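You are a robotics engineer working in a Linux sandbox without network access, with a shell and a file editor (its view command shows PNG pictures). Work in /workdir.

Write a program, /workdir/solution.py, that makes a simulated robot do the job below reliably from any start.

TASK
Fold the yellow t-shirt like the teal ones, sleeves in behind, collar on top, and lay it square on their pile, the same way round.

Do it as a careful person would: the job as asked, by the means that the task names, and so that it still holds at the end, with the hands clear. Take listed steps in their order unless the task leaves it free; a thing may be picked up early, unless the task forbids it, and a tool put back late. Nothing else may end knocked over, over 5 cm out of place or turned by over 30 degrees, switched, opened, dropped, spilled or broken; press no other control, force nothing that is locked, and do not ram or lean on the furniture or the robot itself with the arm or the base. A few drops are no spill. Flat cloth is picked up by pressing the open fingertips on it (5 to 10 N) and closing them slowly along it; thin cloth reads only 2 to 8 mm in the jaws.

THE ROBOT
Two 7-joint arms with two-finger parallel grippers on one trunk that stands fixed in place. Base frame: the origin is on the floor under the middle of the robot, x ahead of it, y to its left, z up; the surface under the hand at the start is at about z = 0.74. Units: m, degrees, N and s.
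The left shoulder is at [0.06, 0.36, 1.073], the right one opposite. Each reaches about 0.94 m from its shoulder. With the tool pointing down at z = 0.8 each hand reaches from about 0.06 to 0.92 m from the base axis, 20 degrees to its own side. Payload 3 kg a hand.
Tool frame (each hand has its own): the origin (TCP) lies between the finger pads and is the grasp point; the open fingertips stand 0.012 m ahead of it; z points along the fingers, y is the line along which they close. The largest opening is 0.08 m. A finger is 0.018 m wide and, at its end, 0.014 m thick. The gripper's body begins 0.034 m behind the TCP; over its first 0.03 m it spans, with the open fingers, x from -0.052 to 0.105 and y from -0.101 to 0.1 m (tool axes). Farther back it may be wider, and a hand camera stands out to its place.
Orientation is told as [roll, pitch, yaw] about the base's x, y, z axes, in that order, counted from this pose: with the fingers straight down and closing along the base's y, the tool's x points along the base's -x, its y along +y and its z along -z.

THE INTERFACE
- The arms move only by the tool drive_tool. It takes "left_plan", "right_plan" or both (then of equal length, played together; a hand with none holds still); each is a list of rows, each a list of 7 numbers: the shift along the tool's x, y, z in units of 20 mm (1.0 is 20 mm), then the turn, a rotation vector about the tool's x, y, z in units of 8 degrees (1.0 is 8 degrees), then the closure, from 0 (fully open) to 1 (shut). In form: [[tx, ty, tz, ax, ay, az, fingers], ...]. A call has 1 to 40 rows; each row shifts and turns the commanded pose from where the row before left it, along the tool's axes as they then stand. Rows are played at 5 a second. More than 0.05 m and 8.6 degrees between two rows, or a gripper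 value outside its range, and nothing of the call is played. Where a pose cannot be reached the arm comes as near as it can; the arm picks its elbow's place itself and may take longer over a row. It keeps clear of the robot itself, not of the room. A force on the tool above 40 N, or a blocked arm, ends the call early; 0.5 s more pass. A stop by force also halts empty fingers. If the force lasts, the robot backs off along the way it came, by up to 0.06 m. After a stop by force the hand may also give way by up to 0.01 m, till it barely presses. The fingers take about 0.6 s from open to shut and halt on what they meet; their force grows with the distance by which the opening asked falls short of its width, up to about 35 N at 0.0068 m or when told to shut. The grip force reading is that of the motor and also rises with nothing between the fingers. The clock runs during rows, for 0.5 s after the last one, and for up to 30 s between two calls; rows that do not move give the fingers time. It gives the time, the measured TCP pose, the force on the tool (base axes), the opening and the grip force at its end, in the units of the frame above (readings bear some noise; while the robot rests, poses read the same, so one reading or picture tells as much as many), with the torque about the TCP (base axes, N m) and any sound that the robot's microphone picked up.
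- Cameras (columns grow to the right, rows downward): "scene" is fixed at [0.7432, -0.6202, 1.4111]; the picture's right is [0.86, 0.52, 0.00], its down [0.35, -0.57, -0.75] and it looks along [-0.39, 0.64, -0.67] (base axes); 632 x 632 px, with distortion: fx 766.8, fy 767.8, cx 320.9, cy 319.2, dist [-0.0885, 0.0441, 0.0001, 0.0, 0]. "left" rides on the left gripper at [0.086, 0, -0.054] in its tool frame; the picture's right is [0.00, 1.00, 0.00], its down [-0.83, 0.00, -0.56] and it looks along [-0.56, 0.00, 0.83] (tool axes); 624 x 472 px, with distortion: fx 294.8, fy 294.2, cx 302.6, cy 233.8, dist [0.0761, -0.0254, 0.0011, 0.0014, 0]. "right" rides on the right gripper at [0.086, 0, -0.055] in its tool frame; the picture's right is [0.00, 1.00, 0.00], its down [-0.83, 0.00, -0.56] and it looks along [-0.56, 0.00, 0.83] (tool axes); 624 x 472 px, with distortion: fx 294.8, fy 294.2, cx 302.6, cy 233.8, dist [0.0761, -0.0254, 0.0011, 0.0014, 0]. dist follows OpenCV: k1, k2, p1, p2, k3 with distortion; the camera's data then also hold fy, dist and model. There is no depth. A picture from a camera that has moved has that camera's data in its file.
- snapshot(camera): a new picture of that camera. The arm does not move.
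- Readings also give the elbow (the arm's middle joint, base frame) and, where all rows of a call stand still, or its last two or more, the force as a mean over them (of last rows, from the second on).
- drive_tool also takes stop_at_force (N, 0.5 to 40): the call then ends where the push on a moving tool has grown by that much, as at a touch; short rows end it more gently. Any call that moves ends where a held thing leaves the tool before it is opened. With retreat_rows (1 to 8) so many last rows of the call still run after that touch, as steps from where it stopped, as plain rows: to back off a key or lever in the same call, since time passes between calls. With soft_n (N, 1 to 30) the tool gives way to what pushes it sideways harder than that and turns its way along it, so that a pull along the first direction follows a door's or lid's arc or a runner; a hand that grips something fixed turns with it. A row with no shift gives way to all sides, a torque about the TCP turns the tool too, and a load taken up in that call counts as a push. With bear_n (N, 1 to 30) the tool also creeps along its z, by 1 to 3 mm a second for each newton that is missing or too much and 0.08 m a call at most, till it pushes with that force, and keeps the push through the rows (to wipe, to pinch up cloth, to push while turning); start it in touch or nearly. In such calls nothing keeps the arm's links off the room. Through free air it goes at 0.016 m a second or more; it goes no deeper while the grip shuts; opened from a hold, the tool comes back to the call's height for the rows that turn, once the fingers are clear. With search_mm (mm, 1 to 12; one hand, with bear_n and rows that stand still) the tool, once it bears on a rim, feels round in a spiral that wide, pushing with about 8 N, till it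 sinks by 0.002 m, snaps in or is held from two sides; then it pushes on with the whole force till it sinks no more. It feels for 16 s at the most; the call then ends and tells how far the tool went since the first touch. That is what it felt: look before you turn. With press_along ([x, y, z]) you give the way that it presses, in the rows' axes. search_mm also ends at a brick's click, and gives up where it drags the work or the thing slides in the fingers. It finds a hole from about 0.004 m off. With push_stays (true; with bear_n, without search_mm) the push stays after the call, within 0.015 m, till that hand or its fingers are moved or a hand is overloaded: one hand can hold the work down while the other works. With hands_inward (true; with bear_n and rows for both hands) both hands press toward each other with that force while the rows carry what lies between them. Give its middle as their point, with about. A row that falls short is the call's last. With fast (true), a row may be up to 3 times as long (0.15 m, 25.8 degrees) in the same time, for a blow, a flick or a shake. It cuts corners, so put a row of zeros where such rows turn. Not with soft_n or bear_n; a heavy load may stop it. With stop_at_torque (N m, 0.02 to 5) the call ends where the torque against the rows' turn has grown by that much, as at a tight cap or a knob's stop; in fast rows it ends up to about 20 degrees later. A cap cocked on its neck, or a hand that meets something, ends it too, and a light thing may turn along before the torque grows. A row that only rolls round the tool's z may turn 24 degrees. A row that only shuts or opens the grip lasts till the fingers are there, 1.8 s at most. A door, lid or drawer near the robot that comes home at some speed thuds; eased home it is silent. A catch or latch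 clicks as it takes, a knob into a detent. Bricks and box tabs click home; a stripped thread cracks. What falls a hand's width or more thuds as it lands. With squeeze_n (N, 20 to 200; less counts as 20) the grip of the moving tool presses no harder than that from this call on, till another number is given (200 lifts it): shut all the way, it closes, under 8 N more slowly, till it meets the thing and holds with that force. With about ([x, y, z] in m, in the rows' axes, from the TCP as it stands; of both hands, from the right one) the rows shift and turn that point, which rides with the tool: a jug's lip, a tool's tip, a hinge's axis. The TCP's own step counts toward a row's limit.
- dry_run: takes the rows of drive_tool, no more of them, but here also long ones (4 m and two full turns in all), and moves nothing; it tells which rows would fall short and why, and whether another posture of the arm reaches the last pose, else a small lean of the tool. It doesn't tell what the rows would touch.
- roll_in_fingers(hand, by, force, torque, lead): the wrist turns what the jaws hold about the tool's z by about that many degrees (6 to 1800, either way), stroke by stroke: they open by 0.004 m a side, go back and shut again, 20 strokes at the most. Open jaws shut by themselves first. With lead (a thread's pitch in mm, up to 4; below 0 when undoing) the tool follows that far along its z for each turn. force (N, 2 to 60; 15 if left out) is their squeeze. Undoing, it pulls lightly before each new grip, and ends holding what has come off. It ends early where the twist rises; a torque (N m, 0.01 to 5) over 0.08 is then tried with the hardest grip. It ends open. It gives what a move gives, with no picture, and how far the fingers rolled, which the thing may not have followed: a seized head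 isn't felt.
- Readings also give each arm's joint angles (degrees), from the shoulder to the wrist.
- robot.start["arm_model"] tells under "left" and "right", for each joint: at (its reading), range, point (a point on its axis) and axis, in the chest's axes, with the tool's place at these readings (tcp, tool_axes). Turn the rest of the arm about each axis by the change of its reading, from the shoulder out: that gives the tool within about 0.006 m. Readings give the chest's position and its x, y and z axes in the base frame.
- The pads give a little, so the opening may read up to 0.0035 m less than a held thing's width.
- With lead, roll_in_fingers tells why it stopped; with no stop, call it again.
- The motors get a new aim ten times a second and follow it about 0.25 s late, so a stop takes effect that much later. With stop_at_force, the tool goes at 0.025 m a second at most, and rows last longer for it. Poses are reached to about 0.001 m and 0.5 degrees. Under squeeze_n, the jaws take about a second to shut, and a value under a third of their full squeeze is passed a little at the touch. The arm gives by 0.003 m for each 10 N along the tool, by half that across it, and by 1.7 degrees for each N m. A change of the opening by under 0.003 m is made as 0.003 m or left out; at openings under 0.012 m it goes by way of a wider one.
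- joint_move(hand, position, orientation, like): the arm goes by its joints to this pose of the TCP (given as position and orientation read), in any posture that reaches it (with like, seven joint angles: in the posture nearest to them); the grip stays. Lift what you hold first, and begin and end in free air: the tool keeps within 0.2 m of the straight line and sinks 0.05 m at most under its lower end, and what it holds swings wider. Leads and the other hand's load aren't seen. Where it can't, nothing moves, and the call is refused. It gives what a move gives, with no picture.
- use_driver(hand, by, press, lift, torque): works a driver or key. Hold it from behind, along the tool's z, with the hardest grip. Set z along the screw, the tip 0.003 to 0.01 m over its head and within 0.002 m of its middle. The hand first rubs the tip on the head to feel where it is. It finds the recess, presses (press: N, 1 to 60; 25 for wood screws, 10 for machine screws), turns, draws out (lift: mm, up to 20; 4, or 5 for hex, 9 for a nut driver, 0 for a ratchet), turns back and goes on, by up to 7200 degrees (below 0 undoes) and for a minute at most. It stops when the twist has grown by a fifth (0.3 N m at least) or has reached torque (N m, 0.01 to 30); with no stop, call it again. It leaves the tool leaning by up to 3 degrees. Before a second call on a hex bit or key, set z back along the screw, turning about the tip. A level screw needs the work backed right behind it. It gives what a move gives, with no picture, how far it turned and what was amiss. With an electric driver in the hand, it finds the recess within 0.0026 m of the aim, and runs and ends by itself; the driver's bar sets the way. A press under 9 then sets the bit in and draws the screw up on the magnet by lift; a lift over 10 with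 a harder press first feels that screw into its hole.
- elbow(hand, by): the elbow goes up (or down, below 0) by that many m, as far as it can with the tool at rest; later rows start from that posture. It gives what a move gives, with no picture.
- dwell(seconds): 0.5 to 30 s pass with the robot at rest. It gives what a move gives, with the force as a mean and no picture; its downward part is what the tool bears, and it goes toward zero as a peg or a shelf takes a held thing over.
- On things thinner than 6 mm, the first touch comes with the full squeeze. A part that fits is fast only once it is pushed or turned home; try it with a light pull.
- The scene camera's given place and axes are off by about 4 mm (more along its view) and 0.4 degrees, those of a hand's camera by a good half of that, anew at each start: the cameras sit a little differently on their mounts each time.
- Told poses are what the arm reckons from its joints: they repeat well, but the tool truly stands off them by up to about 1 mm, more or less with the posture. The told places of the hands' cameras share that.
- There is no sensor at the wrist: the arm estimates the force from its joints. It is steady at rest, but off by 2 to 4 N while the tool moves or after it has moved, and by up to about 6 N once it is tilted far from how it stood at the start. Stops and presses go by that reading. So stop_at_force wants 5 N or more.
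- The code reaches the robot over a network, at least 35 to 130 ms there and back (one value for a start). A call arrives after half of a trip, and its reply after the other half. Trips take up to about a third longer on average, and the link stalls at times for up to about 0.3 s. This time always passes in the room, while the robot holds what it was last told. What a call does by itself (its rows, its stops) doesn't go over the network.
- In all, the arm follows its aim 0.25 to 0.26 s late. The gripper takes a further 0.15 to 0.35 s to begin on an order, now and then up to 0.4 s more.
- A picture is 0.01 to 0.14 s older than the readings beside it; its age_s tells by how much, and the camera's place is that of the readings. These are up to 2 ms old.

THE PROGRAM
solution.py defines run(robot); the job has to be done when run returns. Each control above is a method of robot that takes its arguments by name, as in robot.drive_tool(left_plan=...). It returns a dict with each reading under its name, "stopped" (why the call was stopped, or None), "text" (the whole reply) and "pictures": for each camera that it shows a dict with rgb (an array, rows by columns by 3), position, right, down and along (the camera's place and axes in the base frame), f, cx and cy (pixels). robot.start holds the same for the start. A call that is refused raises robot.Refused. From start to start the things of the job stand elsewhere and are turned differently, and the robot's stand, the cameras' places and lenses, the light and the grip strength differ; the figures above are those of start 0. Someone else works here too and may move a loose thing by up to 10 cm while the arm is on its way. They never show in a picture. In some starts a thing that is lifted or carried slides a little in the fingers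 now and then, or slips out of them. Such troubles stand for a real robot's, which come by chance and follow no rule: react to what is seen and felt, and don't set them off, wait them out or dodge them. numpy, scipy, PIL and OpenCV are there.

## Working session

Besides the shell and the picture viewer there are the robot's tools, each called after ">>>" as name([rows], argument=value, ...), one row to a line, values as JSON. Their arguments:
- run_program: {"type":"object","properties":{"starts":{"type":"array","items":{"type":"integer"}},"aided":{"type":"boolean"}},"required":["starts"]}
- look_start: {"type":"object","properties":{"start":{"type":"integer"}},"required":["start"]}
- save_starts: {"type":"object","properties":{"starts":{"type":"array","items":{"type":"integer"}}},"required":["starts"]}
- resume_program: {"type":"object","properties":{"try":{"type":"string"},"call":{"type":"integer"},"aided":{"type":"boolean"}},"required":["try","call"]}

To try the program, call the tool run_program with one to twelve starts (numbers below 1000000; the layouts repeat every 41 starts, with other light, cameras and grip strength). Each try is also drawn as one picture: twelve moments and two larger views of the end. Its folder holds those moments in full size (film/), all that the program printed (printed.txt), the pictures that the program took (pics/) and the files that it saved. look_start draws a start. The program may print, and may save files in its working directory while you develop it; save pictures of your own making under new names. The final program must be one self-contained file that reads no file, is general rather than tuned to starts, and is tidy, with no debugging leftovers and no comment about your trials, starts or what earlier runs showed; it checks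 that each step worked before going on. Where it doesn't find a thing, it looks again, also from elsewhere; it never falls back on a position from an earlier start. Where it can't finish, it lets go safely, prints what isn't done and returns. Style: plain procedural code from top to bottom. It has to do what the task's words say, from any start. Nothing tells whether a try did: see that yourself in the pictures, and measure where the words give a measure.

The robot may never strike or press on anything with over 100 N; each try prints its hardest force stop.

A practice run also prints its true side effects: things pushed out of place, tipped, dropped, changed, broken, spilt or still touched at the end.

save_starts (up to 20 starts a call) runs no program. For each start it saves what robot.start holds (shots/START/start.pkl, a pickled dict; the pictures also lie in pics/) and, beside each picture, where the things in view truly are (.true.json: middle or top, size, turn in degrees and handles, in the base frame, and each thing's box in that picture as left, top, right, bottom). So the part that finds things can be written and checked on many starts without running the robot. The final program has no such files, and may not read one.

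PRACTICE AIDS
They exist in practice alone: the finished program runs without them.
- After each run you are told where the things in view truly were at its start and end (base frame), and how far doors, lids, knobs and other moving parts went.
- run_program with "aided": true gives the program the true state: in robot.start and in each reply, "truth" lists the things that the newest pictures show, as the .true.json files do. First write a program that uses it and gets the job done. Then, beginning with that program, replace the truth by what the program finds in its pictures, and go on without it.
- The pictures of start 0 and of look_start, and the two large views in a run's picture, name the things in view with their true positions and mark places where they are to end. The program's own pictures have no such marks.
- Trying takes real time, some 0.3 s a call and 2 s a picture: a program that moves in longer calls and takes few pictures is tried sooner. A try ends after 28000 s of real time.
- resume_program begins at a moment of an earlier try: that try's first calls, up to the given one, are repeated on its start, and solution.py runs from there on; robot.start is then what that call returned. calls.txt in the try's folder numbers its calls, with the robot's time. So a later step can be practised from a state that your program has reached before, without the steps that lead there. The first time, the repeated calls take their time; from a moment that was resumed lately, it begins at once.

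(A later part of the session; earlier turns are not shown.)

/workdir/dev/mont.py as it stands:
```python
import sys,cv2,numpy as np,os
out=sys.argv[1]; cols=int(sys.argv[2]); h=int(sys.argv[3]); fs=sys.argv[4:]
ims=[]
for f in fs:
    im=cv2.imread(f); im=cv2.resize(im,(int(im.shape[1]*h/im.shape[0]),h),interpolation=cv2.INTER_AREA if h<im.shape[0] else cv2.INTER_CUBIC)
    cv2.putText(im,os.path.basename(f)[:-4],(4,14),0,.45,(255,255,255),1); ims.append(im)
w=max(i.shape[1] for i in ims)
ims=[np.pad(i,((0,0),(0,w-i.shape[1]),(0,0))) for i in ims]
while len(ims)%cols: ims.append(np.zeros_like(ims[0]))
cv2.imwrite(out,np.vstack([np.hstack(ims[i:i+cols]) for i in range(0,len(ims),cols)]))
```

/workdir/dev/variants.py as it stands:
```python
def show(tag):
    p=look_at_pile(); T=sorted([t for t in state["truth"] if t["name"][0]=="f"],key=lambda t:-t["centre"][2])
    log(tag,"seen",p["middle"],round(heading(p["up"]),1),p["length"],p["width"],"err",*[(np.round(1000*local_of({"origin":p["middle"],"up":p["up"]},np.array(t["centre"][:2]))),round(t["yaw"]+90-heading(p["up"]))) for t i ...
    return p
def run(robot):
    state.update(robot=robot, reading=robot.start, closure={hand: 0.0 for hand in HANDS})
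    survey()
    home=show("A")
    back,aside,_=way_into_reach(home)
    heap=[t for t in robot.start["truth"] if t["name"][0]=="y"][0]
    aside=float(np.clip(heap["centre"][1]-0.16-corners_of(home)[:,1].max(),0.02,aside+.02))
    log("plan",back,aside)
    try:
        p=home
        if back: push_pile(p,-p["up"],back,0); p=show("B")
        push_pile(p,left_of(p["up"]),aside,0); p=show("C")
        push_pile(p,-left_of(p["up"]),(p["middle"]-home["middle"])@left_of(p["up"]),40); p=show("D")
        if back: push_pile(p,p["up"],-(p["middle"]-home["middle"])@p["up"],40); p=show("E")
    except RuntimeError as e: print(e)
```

>>> run_program(starts=[39,27,19,22,0,2,5,31,28,25], aided=true)

```text
start 39: the program ran to its end; ended at 17 s after 20 calls; force stops 1, the hardest at 40 N; side effects: none; picture: runs/014_start39/film.png
truly, at the start (base frame, m): yellow t-shirt middle [0.709, -0.059, 0.766], its own corners (two of the hem, then the upper outer ends) [[0.725, -0.069, 0.741], [0.703, -0.006, 0.741], [0.69, 0.034, 0.745], [0.758, -0.145, 0.741]], the middle of its top edge [0.733, 0.053, 0.741], 24% lying open; folded t-shirt middle [0.798, -0.442, 0.771], turned -78.0 degrees; folded t-shirt middle [0.809, -0.43, 0.75], turned -80.0 degrees
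truly, at the end (base frame, m): yellow t-shirt middle [0.709, -0.059, 0.765], its own corners (two of the hem, then the upper outer ends) [[0.725, -0.069, 0.741], [0.703, -0.006, 0.741], [0.69, 0.034, 0.745], [0.758, -0.145, 0.741]], the middle of its top edge [0.733, 0.053, 0.741], 24% lying open; folded t-shirt middle [0.803, -0.392, 0.75], turned -77.0 degrees; folded t-shirt middle [0.79, -0.4, 0.771], turned -76.0 degrees
stopped in row 8 (right hand): the force on the tool passed its limit at 40 N (the readings are from after the stop); the commanded pose is now the measured one

start 27: the program crashed; ended at 14 s after 16 calls; force stops 0; side effects: tee pile was pushed out of place; picture: runs/014_start27/film.png
truly, at the start (base frame, m): yellow t-shirt middle [0.677, -0.015, 0.766], its own corners (two of the hem, then the upper outer ends) [[0.692, -0.027, 0.741], [0.675, 0.038, 0.741], [0.663, 0.079, 0.745], [0.721, -0.104, 0.741]], the middle of its top edge [0.707, 0.096, 0.741], 24% lying open; folded t-shirt middle [0.724, -0.351, 0.771], turned -111.0 degrees; folded t-shirt middle [0.734, -0.348, 0.75], turned -113.0 degrees
truly, at the end (base frame, m): yellow t-shirt middle [0.677, -0.015, 0.766], its own corners (two of the hem, then the upper outer ends) [[0.692, -0.027, 0.741], [0.675, 0.038, 0.741], [0.663, 0.079, 0.745], [0.721, -0.104, 0.741]], the middle of its top edge [0.707, 0.096, 0.741], 24% lying open; folded t-shirt middle [0.544, -0.291, 0.771], turned -108.0 degrees; folded t-shirt middle [0.551, -0.289, 0.75], turned -111.0 degrees
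Traceback (most recent call last):
  File "solution.py", line 766, in run
    if back: push_pile(p,-p["up"],back,0); p=show("B")
                                             ~~~~^^^^^
  File "solution.py", line 754, in show
    log(tag,"seen",p["middle"],round(heading(p["up"]),1),p["length"],p["width"],"err",*[(np.round(1000*local_of({"origin":p["middle"],"up":p["up"]},np.array(t["centre"][:2]))),round(t["yaw"]+90-heading(p["up"]))) for t in T])
                   ~^^^^^^^^^^
TypeError: 'NoneType' object is not subscriptable

start 19: the program crashed; ended at 11 s after 16 calls; force stops 0; side effects: tee pile was pushed out of place; picture: runs/014_start19/film.png
truly, at the start (base frame, m): yellow t-shirt middle [0.584, -0.199, 0.766], its own corners (two of the hem, then the upper outer ends) [[0.602, -0.203, 0.741], [0.56, -0.151, 0.741], [0.533, -0.118, 0.745], [0.66, -0.262, 0.741]], the middle of its top edge [0.567, -0.085, 0.741], 24% lying open; folded t-shirt middle [0.545, -0.658, 0.771], turned -117.0 degrees; folded t-shirt middle [0.553, -0.654, 0.75], turned -120.0 degrees
truly, at the end (base frame, m): yellow t-shirt middle [0.584, -0.199, 0.766], its own corners (two of the hem, then the upper outer ends) [[0.602, -0.203, 0.741], [0.56, -0.151, 0.741], [0.533, -0.118, 0.745], [0.66, -0.262, 0.741]], the middle of its top edge [0.567, -0.085, 0.741], 24% lying open; folded t-shirt middle [0.369, -0.575, 0.772], turned -115.0 degrees; folded t-shirt middle [0.387, -0.569, 0.722], turned -117.0 degrees
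Traceback (most recent call last):
  File "solution.py", line 766, in run
    if back: push_pile(p,-p["up"],back,0); p=show("B")
                                             ~~~~^^^^^
  File "solution.py", line 754, in show
    log(tag,"seen",p["middle"],round(heading(p["up"]),1),p["length"],p["width"],"err",*[(np.round(1000*local_of({"origin":p["middle"],"up":p["up"]},np.array(t["centre"][:2]))),round(t["yaw"]+90-heading(p["up"]))) for t in T])
                   ~^^^^^^^^^^
TypeError: 'NoneType' object is not subscriptable

start 22: the program crashed; ended at 15 s after 16 calls; force stops 0; side effects: tee pile was pushed out of place; picture: runs/014_start22/film.png
truly, at the start (base frame, m): yellow t-shirt middle [0.651, -0.116, 0.766], its own corners (two of the hem, then the upper outer ends) [[0.667, -0.127, 0.741], [0.648, -0.063, 0.741], [0.635, -0.022, 0.745], [0.697, -0.204, 0.741]], the middle of its top edge [0.679, -0.004, 0.741], 24% lying open; folded t-shirt middle [0.679, -0.453, 0.771], turned -112.0 degrees; folded t-shirt middle [0.688, -0.448, 0.75], turned -114.0 degrees
truly, at the end (base frame, m): yellow t-shirt middle [0.651, -0.116, 0.766], its own corners (two of the hem, then the upper outer ends) [[0.667, -0.127, 0.741], [0.648, -0.063, 0.741], [0.635, -0.022, 0.745], [0.697, -0.204, 0.741]], the middle of its top edge [0.679, -0.004, 0.741], 24% lying open; folded t-shirt middle [0.501, -0.39, 0.771], turned -110.0 degrees; folded t-shirt middle [0.508, -0.386, 0.75], turned -112.0 degrees
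Traceback (most recent call last):
  File "solution.py", line 766, in run
    if back: push_pile(p,-p["up"],back,0); p=show("B")
                                             ~~~~^^^^^
  File "solution.py", line 754, in show
    log(tag,"seen",p["middle"],round(heading(p["up"]),1),p["length"],p["width"],"err",*[(np.round(1000*local_of({"origin":p["middle"],"up":p["up"]},np.array(t["centre"][:2]))),round(t["yaw"]+90-heading(p["up"]))) for t in T])
                   ~^^^^^^^^^^
TypeError: 'NoneType' object is not subscriptable

start 0: the program ran to its end; ended at 18 s after 20 calls; force stops 1, the hardest at 40 N; side effects: tee pile was pushed out of place; picture: runs/014_start0/film.png
truly, at the start (base frame, m): yellow t-shirt middle [0.632, -0.176, 0.766], its own corners (two of the hem, then the upper outer ends) [[0.649, -0.185, 0.741], [0.623, -0.123, 0.741], [0.606, -0.084, 0.745], [0.688, -0.257, 0.741]], the middle of its top edge [0.647, -0.061, 0.741], 24% lying open; folded t-shirt middle [0.696, -0.6, 0.771], turned -63.0 degrees; folded t-shirt middle [0.703, -0.595, 0.75], turned -65.0 degrees
truly, at the end (base frame, m): yellow t-shirt middle [0.632, -0.176, 0.766], its own corners (two of the hem, then the upper outer ends) [[0.649, -0.185, 0.741], [0.623, -0.123, 0.741], [0.606, -0.084, 0.745], [0.688, -0.257, 0.741]], the middle of its top edge [0.647, -0.061, 0.741], 24% lying open; folded t-shirt middle [0.64, -0.497, 0.771], turned -62.0 degrees; folded t-shirt middle [0.65, -0.499, 0.75], turned -63.0 degrees
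stopped in row 5 (right hand): the force on the tool passed its limit at 40 N (the readings are from after the stop); the commanded pose is now the measured one

start 2: the program ran to its end; ended at 20 s after 20 calls; force stops 1, the hardest at 40 N; side effects: tee pile was pushed out of place; picture: runs/014_start2/film.png
truly, at the start (base frame, m): yellow t-shirt middle [0.578, -0.135, 0.766], its own corners (two of the hem, then the upper outer ends) [[0.597, -0.136, 0.741], [0.547, -0.092, 0.741], [0.515, -0.064, 0.745], [0.664, -0.185, 0.741]], the middle of its top edge [0.542, -0.026, 0.741], 24% lying open; folded t-shirt middle [0.591, -0.584, 0.771], turned -99.0 degrees; folded t-shirt middle [0.601, -0.588, 0.75], turned -101.0 degrees
truly, at the end (base frame, m): yellow t-shirt middle [0.578, -0.135, 0.765], its own corners (two of the hem, then the upper outer ends) [[0.597, -0.136, 0.741], [0.547, -0.092, 0.741], [0.515, -0.064, 0.745], [0.664, -0.185, 0.741]], the middle of its top edge [0.542, -0.026, 0.741], 24% lying open; folded t-shirt middle [0.613, -0.44, 0.771], turned -99.0 degrees; folded t-shirt middle [0.624, -0.449, 0.75], turned -99.0 degrees
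stopped in row 6 (right hand): the force on the tool passed its limit at 40 N (the readings are from after the stop); the commanded pose is now the measured one

start 5: the program ran to its end; ended at 20 s after 20 calls; force stops 1, the hardest at 40 N; side effects: tee pile was pushed out of place; picture: runs/014_start5/film.png
truly, at the start (base frame, m): yellow t-shirt middle [0.516, -0.199, 0.766], its own corners (two of the hem, then the upper outer ends) [[0.531, -0.211, 0.741], [0.514, -0.146, 0.741], [0.503, -0.105, 0.745], [0.558, -0.288, 0.741]], the middle of its top edge [0.547, -0.089, 0.741], 24% lying open; folded t-shirt middle [0.452, -0.627, 0.771], turned -92.0 degrees; folded t-shirt middle [0.462, -0.626, 0.75], turned -94.0 degrees
truly, at the end (base frame, m): yellow t-shirt middle [0.514, -0.201, 0.763], its own corners (two of the hem, then the upper outer ends) [[0.531, -0.211, 0.741], [0.513, -0.146, 0.741], [0.502, -0.106, 0.745], [0.558, -0.288, 0.741]], the middle of its top edge [0.544, -0.085, 0.742], 24% lying open; folded t-shirt middle [0.449, -0.475, 0.771], turned -91.0 degrees
stopped in row 5 (right hand): the force on the tool passed its limit at 40 N (the readings are from after the stop); the commanded pose is now the measured one

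start 31: the program crashed; ended at 14 s after 16 calls; force stops 0; side effects: tee pile was pushed out of place; picture: runs/014_start31/film.png
truly, at the start (base frame, m): yellow t-shirt middle [0.617, -0.054, 0.766], its own corners (two of the hem, then the upper outer ends) [[0.632, -0.067, 0.741], [0.619, -0.001, 0.741], [0.611, 0.04, 0.745], [0.655, -0.146, 0.741]], the middle of its top edge [0.656, 0.054, 0.741], 24% lying open; folded t-shirt middle [0.688, -0.358, 0.771], turned -121.0 degrees; folded t-shirt middle [0.696, -0.355, 0.75], turned -124.0 degrees
truly, at the end (base frame, m): yellow t-shirt middle [0.617, -0.054, 0.766], its own corners (two of the hem, then the upper outer ends) [[0.632, -0.067, 0.741], [0.619, -0.001, 0.741], [0.611, 0.04, 0.745], [0.655, -0.146, 0.741]], the middle of its top edge [0.656, 0.054, 0.741], 24% lying open; folded t-shirt middle [0.522, -0.261, 0.771], turned -119.0 degrees; folded t-shirt middle [0.529, -0.257, 0.75], turned -122.0 degrees
Traceback (most recent call last):
  File "solution.py", line 766, in run
    if back: push_pile(p,-p["up"],back,0); p=show("B")
                                             ~~~~^^^^^
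  File "solution.py", line 754, in show
    log(tag,"seen",p["middle"],round(heading(p["up"]),1),p["length"],p["width"],"err",*[(np.round(1000*local_of({"origin":p["middle"],"up":p["up"]},np.array(t["centre"][:2]))),round(t["yaw"]+90-heading(p["up"]))) for t in T])
                   ~^^^^^^^^^^
TypeError: 'NoneType' object is not subscriptable

start 28: the program crashed; ended at 14 s after 16 calls; force stops 0; side effects: tee pile was pushed out of place; picture: runs/014_start28/film.png
truly, at the start (base frame, m): yellow t-shirt middle [0.709, -0.185, 0.766], its own corners (two of the hem, then the upper outer ends) [[0.728, -0.184, 0.741], [0.673, -0.146, 0.741], [0.639, -0.122, 0.745], [0.8, -0.226, 0.741]], the middle of its top edge [0.662, -0.08, 0.741], 24% lying open; folded t-shirt middle [0.585, -0.573, 0.771], turned -116.0 degrees; folded t-shirt middle [0.594, -0.569, 0.75], turned -118.0 degrees
truly, at the end (base frame, m): yellow t-shirt middle [0.709, -0.185, 0.766], its own corners (two of the hem, then the upper outer ends) [[0.728, -0.184, 0.741], [0.673, -0.146, 0.741], [0.639, -0.122, 0.745], [0.8, -0.226, 0.741]], the middle of its top edge [0.662, -0.08, 0.741], 24% lying open; folded t-shirt middle [0.412, -0.497, 0.771], turned -113.0 degrees; folded t-shirt middle [0.43, -0.492, 0.722], turned -115.0 degrees
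Traceback (most recent call last):
  File "solution.py", line 766, in run
    if back: push_pile(p,-p["up"],back,0); p=show("B")
                                             ~~~~^^^^^
  File "solution.py", line 754, in show
    log(tag,"seen",p["middle"],round(heading(p["up"]),1),p["length"],p["width"],"err",*[(np.round(1000*local_of({"origin":p["middle"],"up":p["up"]},np.array(t["centre"][:2]))),round(t["yaw"]+90-heading(p["up"]))) for t in T])
                   ~^^^^^^^^^^
TypeError: 'NoneType' object is not subscriptable

start 25: the program crashed; ended at 14 s after 16 calls; force stops 0; side effects: tee pile was pushed out of place; picture: runs/014_start25/film.png
truly, at the start (base frame, m): yellow t-shirt middle [0.652, -0.218, 0.766], its own corners (two of the hem, then the upper outer ends) [[0.669, -0.227, 0.741], [0.643, -0.165, 0.741], [0.626, -0.126, 0.745], [0.708, -0.299, 0.741]], the middle of its top edge [0.667, -0.104, 0.741], 24% lying open
truly, at the end (base frame, m): yellow t-shirt middle [0.652, -0.218, 0.766], its own corners (two of the hem, then the upper outer ends) [[0.669, -0.227, 0.741], [0.643, -0.165, 0.741], [0.626, -0.126, 0.745], [0.708, -0.299, 0.741]], the middle of its top edge [0.667, -0.104, 0.741], 24% lying open; folded t-shirt middle [0.479, -0.521, 0.771], turned -105.0 degrees; folded t-shirt middle [0.486, -0.52, 0.75], turned -108.0 degrees
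Traceback (most recent call last):
  File "solution.py", line 766, in run
    if back: push_pile(p,-p["up"],back,0); p=show("B")
                                             ~~~~^^^^^
  File "solution.py", line 754, in show
    log(tag,"seen",p["middle"],round(heading(p["up"]),1),p["length"],p["width"],"err",*[(np.round(1000*local_of({"origin":p["middle"],"up":p["up"]},np.array(t["centre"][:2]))),round(t["yaw"]+90-heading(p["up"]))) for t in T])
                   ~^^^^^^^^^^
TypeError: 'NoneType' object is not subscriptable
```

```bash
cd /workdir; for d in runs/014_start*; do echo "#$d"; grep -E "seen|plan" $d/log.txt | sed 's/array//g; s/seen//; s/\. *,/,/g; s/\.\]/]/g; s/  */ /g; s/[()]//g'; done; python3 dev/mont.py dev/o.png 5 300 $(for d in runs/014_start*; do ls $d/pics/*right.png | sed -n 3p; done)
```

```text
#runs/014_start0
4.8 A [ 0.694 -0.602] 27.3 0.2145 0.1782 err [3, 1], 0 [11, 2], -2
4.8 plan 0.0 0.1381
13.8 C [ 0.628 -0.477] 29.2 0.2143 0.1832 err [3, 3], 1 [11, -4], 0
#runs/014_start19
4.0 A [ 0.542 -0.657] -26.7 0.214 0.1778 err [3, 0], 0 [9, 7], -3
4.0 plan 0.18 0.1702
#runs/014_start2
5.4 A [ 0.585 -0.586] -8.5 0.2112 0.1744 err [5, 3], -1 [16, 1], -3
5.4 plan 0.0 0.1894
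15.0 C [ 0.615 -0.399] -6.9 0.2108 0.1871 err [5, 9], 1 [15, -1], 0
#runs/014_start22
5.4 A [ 0.679 -0.453] -21.4 0.2183 0.1798 err [ 0, -0], -1 [7, 8], -3
5.4 plan 0.18 0.0534
#runs/014_start25
5.5 A [ 0.661 -0.575] -17.3 0.2157 0.1779 err [2, 0], 0 [12, 4], -3
5.5 plan 0.18 0.0795
#runs/014_start27
5.3 A [ 0.724 -0.352] -20.3 0.2172 0.1795 err [0, 1], -1 [8, 7], -3
5.3 plan 0.18 0.03
#runs/014_start28
5.3 A [ 0.587 -0.574] -25.4 0.216 0.1785 err [-2, 0], -1 [4, 8], -3
5.3 plan 0.18 0.1021
#runs/014_start31
4.7 A [ 0.688 -0.358] -31.3 0.2125 0.1751 err [-0, -0], 0 [5, 6], -3
4.7 plan 0.18 0.02
#runs/014_start39
4.1 A [ 0.798 -0.441] 12.5 0.2138 0.1774 err [-0, -1], -1 [13, 8], -3
4.1 plan 0.0 0.1123
12.0 C [ 0.768 -0.325] 15.7 0.2122 0.1801 err [ 1, -1], 0 [14, -2], -2
#runs/014_start5
5.3 A [ 0.456 -0.628] -1.5 0.2147 0.1761 err [-4, 1], 0 [6, 2], -2
5.3 plan 0.0 0.1784
14.9 C [ 0.454 -0.448] 0.4 0.2116 0.1877 err [-3, 7], 1 [8, 2], 0
```

View /workdir/dev/o.png

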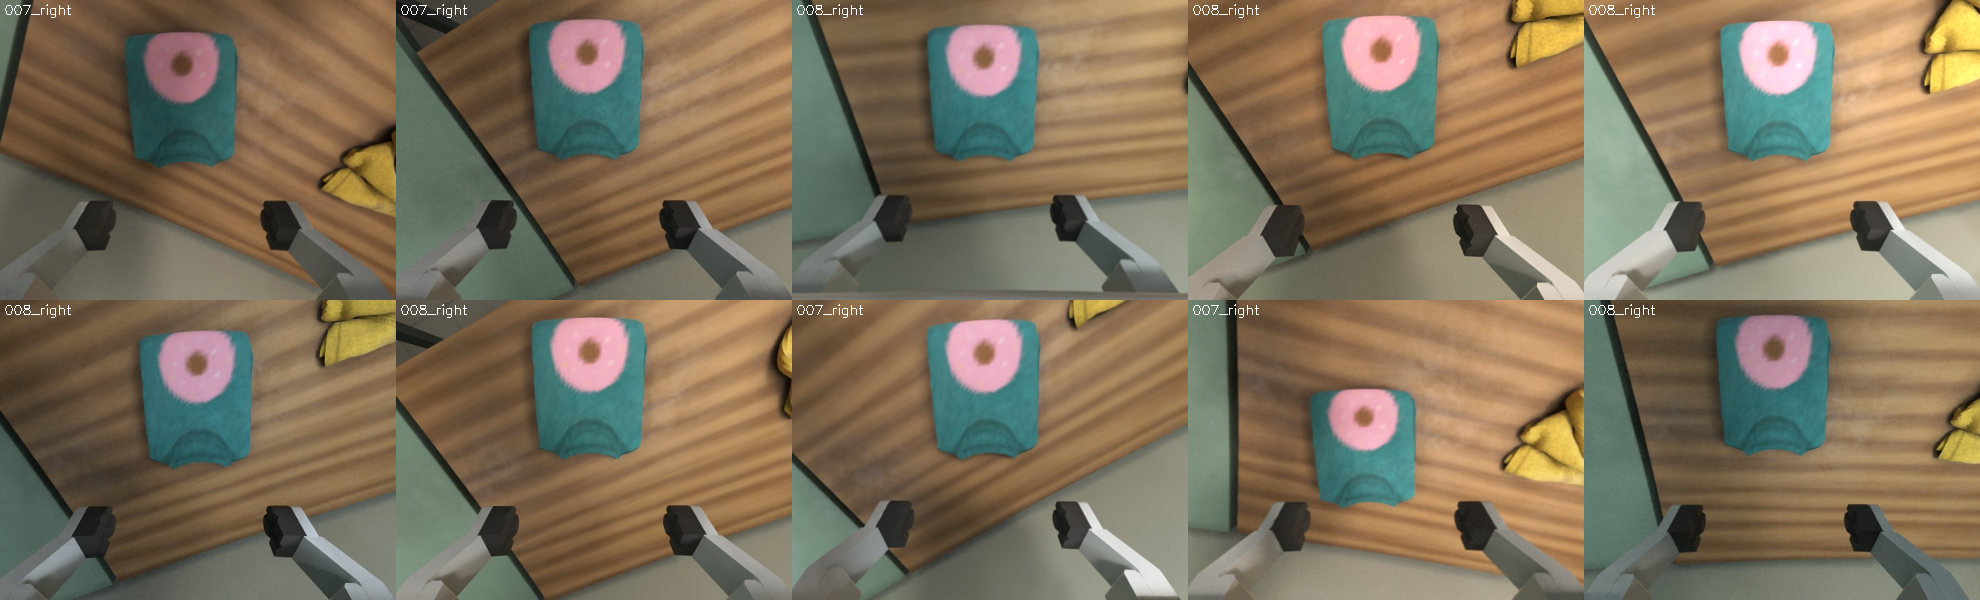

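```bash
cd /workdir && cat dev/build.sh && cat dev/p1_base.py
```

```text
cd /workdir; cat dev/p1_base.py dev/p2_see.py dev/p3_hands.py dev/p4_job.py dev/p5_fold.py > solution.py
[ "$1" = final ] || cat dev/p9_dev.py dev/variants.py >> solution.py
python3 -c "import ast;ast.parse(open('solution.py').read())"
"""Open out a crumpled t-shirt, fold it like those on the pile and lay it on top of them."""
import cv2
import numpy as np
from scipy import ndimage
from scipy.optimize import least_squares
from scipy.spatial.transform import Rotation

HANDS = ("left", "right")
SIDE = {"left": 1, "right": -1}
SHOULDER = {hand: np.array([0.06, 0.36 * SIDE[hand], 1.073]) for hand in HANDS}
TABLE_Z = 0.74
TOUCH = 0.015        # height of the TCP over a surface when the fingertips press cloth on it
PRESS = 7.5          # N, for pinching cloth up
# The corners of the gripper's body and of its camera, in the tool frame.
BODY = np.array([(x, y, -0.036) for x in (-0.025, 0.025) for y in (-0.102, 0.102)] +
                [(0.106, y, z) for y in (-0.02, 0.02) for z in (-0.036, -0.08)] +
                [(-0.052, y, -0.06) for y in (-0.102, 0.102)])

# The map of the table: rows run toward the robot, columns toward its right.
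CELL = 0.002
MAP_X, MAP_Y = np.meshgrid(np.arange(1.16, 0.12, -CELL), np.arange(0.75, -1.0, -CELL), indexing="ij")

state = {}           # the robot, its last readings and the closures last ordered
room = {}            # the table's edges and the place to work in


# ---------------------------------------------------------------- geometry

def unit(v):
    v = np.asarray(v, float)
    return v / max(np.linalg.norm(v), 1e-9)


def heading(v):
    return np.degrees(np.arctan2(v[1], v[0]))


def direction(degrees):
    return np.array([np.cos(np.radians(degrees)), np.sin(np.radians(degrees))])


def left_of(v):
    return np.array([-v[1], v[0]])


def wrapped(degrees):
    return (degrees + 180) % 360 - 180


def axes(roll, pitch, yaw):
    return Rotation.from_euler("xyz", [roll, pitch, yaw], degrees=True).as_matrix() @ np.diag([-1.0, 1, -1])


# A stance is (x, y, z, yaw, lean_x, lean_y): the tool points down, is turned by yaw and is then
# tipped so that its fingers point toward the lean, by as many degrees as the lean is long.

def stance(xy, z, yaw, lean=(0, 0)):
    return np.array([*xy, z, yaw, *lean], float)


def stance_axes(s):
    return Rotation.from_rotvec([s[5], -s[4], 0], degrees=True).as_matrix() @ axes(0, 0, s[3])


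def easy_yaw(hand, xy):
    """The yaw at which the wrist stands in the middle of its range."""
    return heading(xy - SHOULDER[hand][:2]) - 45 * SIDE[hand]


def yaw_for(hand, xy, closing, turn=0.0):
    """The yaw at which the fingers close along this line and the wrist has most room for a later turn."""
    middle = easy_yaw(hand, xy) - turn / 2
    return middle + (heading(closing) - middle) % 180 - 90


def stance_of(hand):
    place = np.array(state["reading"][hand + "_position"])
    tool = axes(*state["reading"][hand + "_orientation"])
    lean = unit(tool[:2, 2]) * np.degrees(np.arccos(np.clip(-tool[2, 2], -1, 1)))
    upright = Rotation.from_rotvec([-lean[1], lean[0], 0], degrees=True).as_matrix() @ tool
    middle = easy_yaw(hand, place[:2])
    return stance(place[:2], place[2], middle + wrapped(heading(-upright[:, 0]) - middle), lean)


def strain(hand, s):
    """By how much the wrist is too far from the shoulder or too near it, the wall or the shelf on the wall."""
    tool = stance_axes(s)
    along = tool[:, 2]
    back = SHOULDER[hand] - (s[:3] - 0.207 * along)
    span = np.linalg.norm(back - 0.088 * unit(back - (back @ along) * along))
    top = s[:3] - 0.25 * along
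    shelf = min(top[2] - 1.35, top[0] - room["far"] + 0.39)
    wall = s[0] + (BODY @ tool[0]).max() - room["far"] + 0.02
    return max(0.0, span - 0.703, 0.232 - span, shelf, wall)


def within_reach(hand, s):
    """The stance, leant from or toward the shoulder no more than the arm needs, with the body clear of the table."""
    if strain(hand, s) > 0:
        out = s[:2] - SHOULDER[hand][:2]
        leans = range(0, 76, 3) if np.linalg.norm(out) > 0.4 else range(0, -40, -3)
        s = min((s + np.r_[0, 0, 0, 0, unit(out) * lean] for lean in leans), key=lambda t: strain(hand, t))
    return raised(s, max(0.0, TABLE_Z + 0.012 - s[2] - (BODY @ stance_axes(s)[2]).min()))


# ---------------------------------------------------------------- moving

def drive(plans, **options):
    reply = state["robot"].drive_tool(**{hand + "_plan": rows for hand, rows in plans.items()}, **options)
    state["reading"] = reply
    for hand, rows in plans.items():
        state["closure"][hand] = rows[-1][6]
    if "out of reach" in reply["text"]:
        raise RuntimeError("a hand fell short")
    if reply["stopped"] and "as was asked" not in reply["stopped"]:
        raise RuntimeError(reply["stopped"])


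def plan_rows(ways, step, turn):
    """Rows that take the hands through their lists of stances together."""
    count = len(next(iter(ways.values())))
    aimed = {hand: stance_of(hand) for hand in ways}
    poses = {hand: [(s[:3], stance_axes(s))] for hand, s in aimed.items()}
    for k in range(count):
        changes = [ways[hand][k] - aimed[hand] for hand in ways]
        parts = int(np.ceil(max(max(np.linalg.norm(c[:3]) / step, np.linalg.norm(c[3:]) / turn, 1) for c in changes)))
        for hand in ways:
            for s in np.linspace(aimed[hand], ways[hand][k], parts + 1)[1:]:
                s = within_reach(hand, s)
                poses[hand].append((s[:3], stance_axes(s)))
            aimed[hand] = ways[hand][k]
    plans = {hand: [] for hand in ways}
    for k in range(1, len(next(iter(poses.values())))):
        turns = {hand: Rotation.from_matrix(poses[hand][k - 1][1].T @ poses[hand][k][1]).as_rotvec(degrees=True)
                 for hand in ways}
        parts = int(max(np.linalg.norm(t) for t in turns.values()) / (1.06 * turn)) + 1
        for hand in ways:
            place, tool = poses[hand][k - 1]
            for _ in range(parts):
                shift = tool.T @ (poses[hand][k][0] - place) / parts
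                plans[hand].append(np.r_[shift / 0.02, turns[hand] / parts / 8, state["closure"][hand]].tolist())
                tool = tool @ Rotation.from_rotvec(turns[hand] / parts, degrees=True).as_matrix()
    return plans


def move(ways, step=0.048, **options):
    """Take each hand through its stances, provided that the robot finds all of the way in reach."""
    plans = plan_rows(ways, step, 20 if options.get("fast") else 8)
    for first in range(0, len(next(iter(plans.values()))), 40):
        part = {hand: rows[first:first + 40] for hand, rows in plans.items()}
        verdict = state["robot"].dry_run(**{hand + "_plan": rows for hand, rows in part.items()})["text"]
        if "fall short" in verdict and not (len(ways) == 2 and "other arm" in verdict):
            raise RuntimeError(verdict)
        drive(part, **options)


def hurry(ways):
    move(ways, step=0.095, fast=True)


def round_each_other(starts, goals):
    """Ways for both hands on which the line between them turns evenly, so that they keep their distance."""
    gaps = [ends["left"][:2] - ends["right"][:2] for ends in (starts, goals)]
    angles = [wrapped(heading(gap) - 90) + 90 for gap in gaps]
    ways = {hand: [] for hand in HANDS}
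    for t in np.linspace(0, 1, int(abs(angles[1] - angles[0]) / 35) + 2)[1:]:
        half = direction(np.interp(t, [0, 1], angles)) * np.interp(t, [0, 1], np.linalg.norm(gaps, axis=1)) / 2
        between = {hand: (1 - t) * starts[hand] + t * goals[hand] for hand in HANDS}
        middle = (between["left"][:2] + between["right"][:2]) / 2
        for hand in HANDS:
            ways[hand].append(np.r_[middle + SIDE[hand] * half, between[hand][2:]])
    return ways


def raised(s, by):
    return s + np.array([0, 0, by, 0, 0, 0])


def closure_for(opening):
    return float(1 - opening / 0.08)


# ---------------------------------------------------------------- seeing

def pixels_of(picture, x, y, z):
    """Where points of the base frame lie in a picture; far outside it for those that it cannot show."""
    offset = np.stack(np.broadcast_arrays(x, y, z), -1) - picture["position"]
    depth = np.maximum(offset @ picture["along"], 1e-3)
    a, b = offset @ picture["right"] / depth, offset @ picture["down"] / depth
    k1, k2, p1, p2, k3 = picture.get("dist", np.zeros(5))
    r = np.minimum(a * a + b * b, 2.2)
    scale = 1 + r * (k1 + r * (k2 + r * k3))
    column = (a * scale + 2 * p1 * a * b + p2 * (r + 2 * a * a)) * picture["f"] + picture["cx"]
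    row = (b * scale + p1 * (r + 2 * b * b) + 2 * p2 * a * b) * picture.get("fy", picture["f"]) + picture["cy"]
    return np.where(r < 2.2, column, -99).astype("f"), np.where(r < 2.2, row, -99).astype("f")


def read_colours(picture):
    """Add masks of the colours that matter to a hand camera's picture, and one of what the fingers leave free."""
    logs = np.log(cv2.GaussianBlur(picture["rgb"].astype("f"), (0, 0), 0.7) + 4)
    green, blue = logs[..., 1] - logs[..., 0], logs[..., 2] - logs[..., 1]
    woody = (green < -0.19) & (blue < -0.25) & (1.1 * green - blue < 0.25)
    if woody.mean() > 0.08:      # the wood's own colour tells the camera's colour cast
        green, blue = green - np.median(green[woody]) - 0.27, blue - np.median(blue[woody]) - 0.37
    yellow = (1.1 * green - blue > 0.31) & (blue < -0.38)
    pink = (green - blue < -0.17) & (blue > -0.2) | (picture["rgb"][..., ::2].min(-1) > 242)
    teal = green > 0.3
    rows, columns = np.indices(green.shape)
    aside = np.abs(columns - picture["cx"])
    fingers = (rows > 296) & (aside > 88) & (aside < 185 + 1.2 * (rows - 296)) & (rows < 340 + 0.8 * aside)
    return dict(picture, light=logs[..., 1], shirt=yellow | pink, pink=pink, teal=teal, pile=teal | pink,
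                wood=(green < -0.16) & (blue < -0.2) & ~yellow, free=~fingers)


def snapshot(hand):
    return read_colours(state["robot"].snapshot(camera=hand)["pictures"][hand])


def largest(mask):
    labels, count = ndimage.label(mask)
    return labels == 1 + np.argmax(np.bincount(labels.ravel())[1:]) if count else mask


def on_map(pictures, kind, z):
    """The cells at height z that have this colour in all pictures that show them."""
    votes, views = np.zeros(MAP_X.shape), np.zeros(MAP_X.shape)
    for picture in pictures:
        where = pixels_of(picture, MAP_X, MAP_Y, z)
        shown = cv2.remap(picture["free"].astype("u1"), *where, cv2.INTER_NEAREST)
        votes += cv2.remap(picture[kind].astype("f"), *where, cv2.INTER_LINEAR) * shown
        views += shown
    return votes > np.maximum(views - 0.8, 0.5)


def patch(pictures, kind, z):
    """The largest patch of a colour on the map, without its holes."""
    mask = on_map(pictures, kind, z).astype("u1")
    brush = cv2.getStructuringElement(cv2.MORPH_CROSS, (3, 3))
    mask = cv2.morphologyEx(cv2.morphologyEx(mask, cv2.MORPH_CLOSE, brush, iterations=2), cv2.MORPH_OPEN, brush)
    return ndimage.binary_fill_holes(largest(mask > 0))


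def points_of(mask):
    return np.c_[MAP_X[mask], MAP_Y[mask]]


def sample(grid, points):
    points = np.asarray(points)
    cells = [(MAP_X[0, 0] - points[..., 0]) / CELL, (MAP_Y[0, 0] - points[..., 1]) / CELL]
    return ndimage.map_coordinates(grid, cells, order=1, mode="nearest", output=float)


def outside_distance(mask):
    """For each cell how far it lies outside the patch; below zero inside it."""
    outer, inner = (cv2.distanceTransform(m.astype("u1"), cv2.DIST_L2, 5) for m in (~mask, mask))
    return cv2.GaussianBlur((outer - inner + mask - 0.5) * CELL, (0, 0), 1)


def outline(mask):
    cells = max(cv2.findContours(mask.astype("u1"), cv2.RETR_EXTERNAL, cv2.CHAIN_APPROX_NONE)[0], key=len)[:, 0]
    return points_of((cells[:, 1], cells[:, 0]))


def tips_of(mask):
    """The corners of a patch: their place, the way they point and their index on its outline."""
    rim = outline(mask)
    i, j = np.mgrid[-18:19, -18:19]
    disc = (i * i + j * j <= 18 * 18) / (np.pi * 18 * 18)
    share, along, across = (sample(cv2.filter2D(mask.astype("f"), -1, w), rim) for w in (disc, disc * i, disc * j))
    share = ndimage.gaussian_filter1d(share, 1.5, mode="wrap")
    corners = np.flatnonzero((share == ndimage.minimum_filter1d(share, 25, mode="wrap")) & (share < 0.41))
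    return [{"at": rim[k], "out": unit([along[k], across[k]]), "angle": 360 * share[k], "index": k} for k in corners]


def box_of(mask, forward):
    """The rectangle that fits a patch, as middle, forward axis (the one nearest to forward), length and width."""
    rim = outline(mask)
    angle = cv2.minAreaRect(rim.astype("f"))[2]
    angle = heading(forward) + (angle - heading(forward) + 45) % 90 - 45

    def gaps(box):
        a, b = rim @ direction(box[0]), rim @ left_of(direction(box[0]))
        return np.max([box[1] - a, a - box[2], box[3] - b, b - box[4]], axis=0)

    a, b = rim @ direction(angle), rim @ left_of(direction(angle))
    box = least_squares(gaps, [angle, a.min(), a.max(), b.min(), b.max()], loss="cauchy", f_scale=0.002,
                        x_scale=[300, 1, 1, 1, 1]).x
    up = direction(box[0])
    box[2] = np.percentile(rim @ up, 98)
    return {"middle": up * (box[1] + box[2]) / 2 + left_of(up) * (box[3] + box[4]) / 2, "up": up,
            "length": box[2] - box[1], "width": box[4] - box[3]}
```

```bash
cd /workdir && cat dev/p2_see.py dev/p3_hands.py
```

```text
# Half of the flat t-shirt's outline, as (distance from the hem, distance from the middle line).
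SIDE_SEAM = np.array([(0.05, 0.155), (0.22, 0.157)])
SHOULDER_LINE = np.array([(0.393, 0.130), (0.420, 0.062), (0.429, 0.048), (0.415, 0.025), (0.412, 0.0)])
HEM_WIDTH = 0.31
SHIRT_LENGTH = 0.428


def find_table(pictures):
    wood = patch(pictures, "wood", TABLE_Z)
    rows, columns = wood.sum(1), wood.sum(0)
    if rows.max() * CELL < 0.4:
        return None
    xs = MAP_X[rows * CELL > 0.2, 0]
    return {"near": xs.min(), "far": xs.max(), "left": MAP_Y[0, columns * CELL > 0.1].max()}


def find_pile(pictures, z):
    """The pile's rectangle; its forward axis points from the print to the collar."""
    teal = patch(pictures, "teal", z)
    if teal.sum() * CELL ** 2 < 0.012:
        return None
    hull = cv2.convexHull(cv2.findNonZero(teal.astype("u1")))
    mask = cv2.fillConvexPoly(np.zeros(teal.shape, "u1"), hull, 1) > 0
    emblem = largest(ndimage.binary_opening(mask & ~on_map(pictures, "teal", z), iterations=5))
    if emblem.sum() * CELL ** 2 < 0.002:
        return None
    return box_of(mask, points_of(mask).mean(0) - points_of(emblem).mean(0))


def stitching(pictures, start, end, inward):
    """How clearly a dark line runs along the edge from start to end, a little way inside it."""
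    along = np.linspace(0.12, 0.88, 7 * 30)[:, None, None]
    spots = start + along * (end - start) + np.arange(-0.02, 0.07, 0.001)[:, None] * inward
    best = 0.0
    for picture in pictures:
        where = pixels_of(picture, spots[..., 0], spots[..., 1], TABLE_Z + 0.006)
        light = cv2.remap(picture["light"], *where, cv2.INTER_CUBIC)
        cloth = cv2.remap(picture["shirt"].astype("u1"), *where, cv2.INTER_NEAREST)
        depth = np.cumsum(cloth, axis=1)
        light = ndimage.gaussian_filter(light, (7, 0.8))
        dip = np.minimum(np.roll(light, 5, 1), np.roll(light, -5, 1)) - light
        best = max(best, np.median(np.where((depth > 13) & (depth < 30), dip, 0).max(1)))
    return best


def hem_candidates(pictures, mask):
    """Straight edges between two corners that are as long as the hem, the best stitched first."""
    rim, tips, found = outline(mask), tips_of(mask), []
    for a in tips:
        for b in tips:
            length = np.linalg.norm(b["at"] - a["at"])
            edge = np.roll(rim, -a["index"], 0)[:(b["index"] - a["index"]) % len(rim)]
            if not HEM_WIDTH - 0.06 < length < HEM_WIDTH + 0.035:
                continue
            inward = left_of(unit(b["at"] - a["at"]))
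            if np.abs((edge - a["at"]) @ inward).max() > 0.03:
                continue
            inward *= np.sign((rim.mean(0) - a["at"]) @ inward)
            found.append({"ends": (a, b), "inward": inward, "stitch": stitching(pictures, a["at"], b["at"], inward)})
    return sorted(found, key=lambda hem: -hem["stitch"])


def both_halves(line, count):
    steps = np.r_[0, np.cumsum(np.linalg.norm(np.diff(line, axis=0), axis=1))]
    half = np.column_stack([np.interp(np.linspace(0, steps[-1], count), steps, line[:, k]) for k in (0, 1)])
    return np.r_[half, half * [1, -1]]


def placed(frame, local):
    """Points given along and across a shirt, in the base frame."""
    return frame["origin"] + np.asarray(local) @ np.array([frame["up"], left_of(frame["up"])])


def local_of(frame, points):
    return (points - frame["origin"]) @ np.array([frame["up"], left_of(frame["up"])]).T


def fit_flat(mask, folded=0):
    """Fit the flat outline, less its folded side, to a shirt that lies with its collar away from the robot."""
    field = outside_distance(mask)
    model = np.r_[both_halves(SIDE_SEAM, 12), both_halves(SHOULDER_LINE, 20)]
    model = model[folded * model[:, 1] < 0.08]
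    cloth = points_of(mask)

    def gaps(p):
        return sample(field, placed({"origin": p[:2], "up": direction(p[2])}, model))

    fits = []
    for angle in (-12, 0, 12):
        up = direction(angle)
        origin = cloth.mean(0) + up * ((cloth @ up).max() - cloth.mean(0) @ up - SHIRT_LENGTH)
        fits.append(least_squares(gaps, [*origin, angle], loss="soft_l1", f_scale=0.005, x_scale=[1, 1, 300]))
    best = min(fits, key=lambda fit: fit.cost)
    return {"origin": best.x[:2], "up": direction(best.x[2]), "gaps": np.abs(best.fun)}


def edge_at(frame, mask, along, side, spread=0.012):
    """How far the cloth reaches from the middle line to one side, at this distance from the hem."""
    cloth = local_of(frame, points_of(mask))
    reach = [side * cloth[np.abs(cloth[:, 0] - v) < CELL, 1] for v in np.linspace(along - spread, along + spread, 7)]
    return float(np.median([r.max() if len(r) else 0.0 for r in reach]))


def hem_at(frame, mask, across, spread=0.012):
    """Where the cloth begins at the hem end, at this distance from the middle line."""
    cloth = local_of(frame, points_of(mask))
    ends = [cloth[np.abs(cloth[:, 1] - u) < CELL, 0] for u in np.linspace(across - spread, across + spread, 7)]
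    return float(np.median([e.min() if len(e) else SHIRT_LENGTH for e in ends]))


# ---------------------------------------------------------------- handling cloth

def touching(hand, xy, yaw, lean=0, thickness=0.0):
    """The stance in which both fingertips touch the cloth, leant across their closing line if the arm needs it."""
    leans = sorted(range(-39, 19, 3), key=lambda other: abs(other - lean))
    stances = [stance(xy, TABLE_Z + thickness + TOUCH, yaw, other * direction(yaw)) for other in leans]
    best = min(stances, key=lambda s: strain(hand, s) + strain(hand, raised(s, 0.03)))
    if strain(hand, best) > 0.008:
        raise RuntimeError("the cloth lies out of the %s hand's reach" % hand)
    return best


def check_hold(hands):
    for hand in hands:
        if state["reading"][hand + "_width"] < 0.0007:
            raise RuntimeError("the %s hand holds no cloth" % hand)


def pinch(goals, opening, inward=None):
    """Press the open fingertips on the cloth and close them; the finger on the inward side, if any, stays put."""
    for hand in goals:
        state["closure"][hand] = closure_for(opening)
    above = {hand: raised(s, 0.08) for hand, s in goals.items()}
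    if len(goals) == 2:
        ways = round_each_other({hand: stance_of(hand) for hand in HANDS}, above)
    else:
        ways = {hand: [s] for hand, s in above.items()}
    hurry({hand: ways[hand] + [raised(s, 0.03), raised(s, 0.005)] for hand, s in goals.items()})
    closures = np.linspace(closure_for(opening), 1, int(opening / 0.0049) + 1).tolist()
    plans = {}
    for hand, s in goals.items():
        creep = np.sign(stance_axes(s)[:2, 1] @ inward[hand]) * opening / 2 / (len(closures) - 1) if inward else 0
        plans[hand] = ([[0, 0, 0, 0, 0, 0, closures[0]]] * 6 +
                       [[0, float(creep / 0.02), 0, 0, 0, 0, closure] for closure in closures[1:]] +
                       [[0, 0, 0, 0, 0, 0, 1.0]] * 2)
    drive(plans, bear_n=PRESS)
    check_hold(goals)


def carry(ways, **options):
    move(ways, **options)
    check_hold(ways)


def let_go(hands, opening=0.035):
    closure = closure_for(opening)
    drive({hand: [[0, 0, 0, 0, 0, 0, closure], [0, 0, -1, 0, 0, 0, closure], [0, 0, -1.5, 0, 0, 0, closure]]
           for hand in hands})


def look():
    """Both hands go up and look down at the shirt; gives the pictures and the shirt's patch."""
    state["closure"] = {hand: 0.0 for hand in HANDS}
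    starts = {hand: raised(stance_of(hand), max(0.0, 0.9 - stance_of(hand)[2])) for hand in HANDS}
    goals = {hand: stance((room["near"] + 0.13, room["middle"] + 0.17 * SIDE[hand]), 1.17, 0, (-8, 0))
             for hand in HANDS}
    ways = round_each_other(starts, goals)
    hurry({hand: [starts[hand]] + ways[hand] for hand in HANDS})
    pictures = [snapshot(hand) for hand in HANDS]
    shirt = patch(pictures, "shirt", TABLE_Z + 0.006)
    if shirt.sum() * CELL ** 2 < 0.01:
        raise RuntimeError("the yellow t-shirt is not in sight")
    return pictures, shirt


def parked(hand):
    return stance((0.38, 0.5 * SIDE[hand]), 1.12, 0)


def survey():
    room["far"] = 0.83
    hurry({"left": [stance((0.36, 0.15), 1.15, 0, (-15, 0))], "right": [stance((0.40, -0.42), 1.15, 0)]})
    pictures = [snapshot(hand) for hand in HANDS]
    room.update(find_table(pictures))
    room["pile"] = find_pile(pictures, PILE_Z - 0.01)
    room["middle"] = max(0.0, points_of(patch(pictures, "teal", PILE_Z - 0.01))[:, 1].max() + 0.26)
    room["front"] = max(room["near"] + 0.035, 0.34)


PILE_Z = 0.782
```

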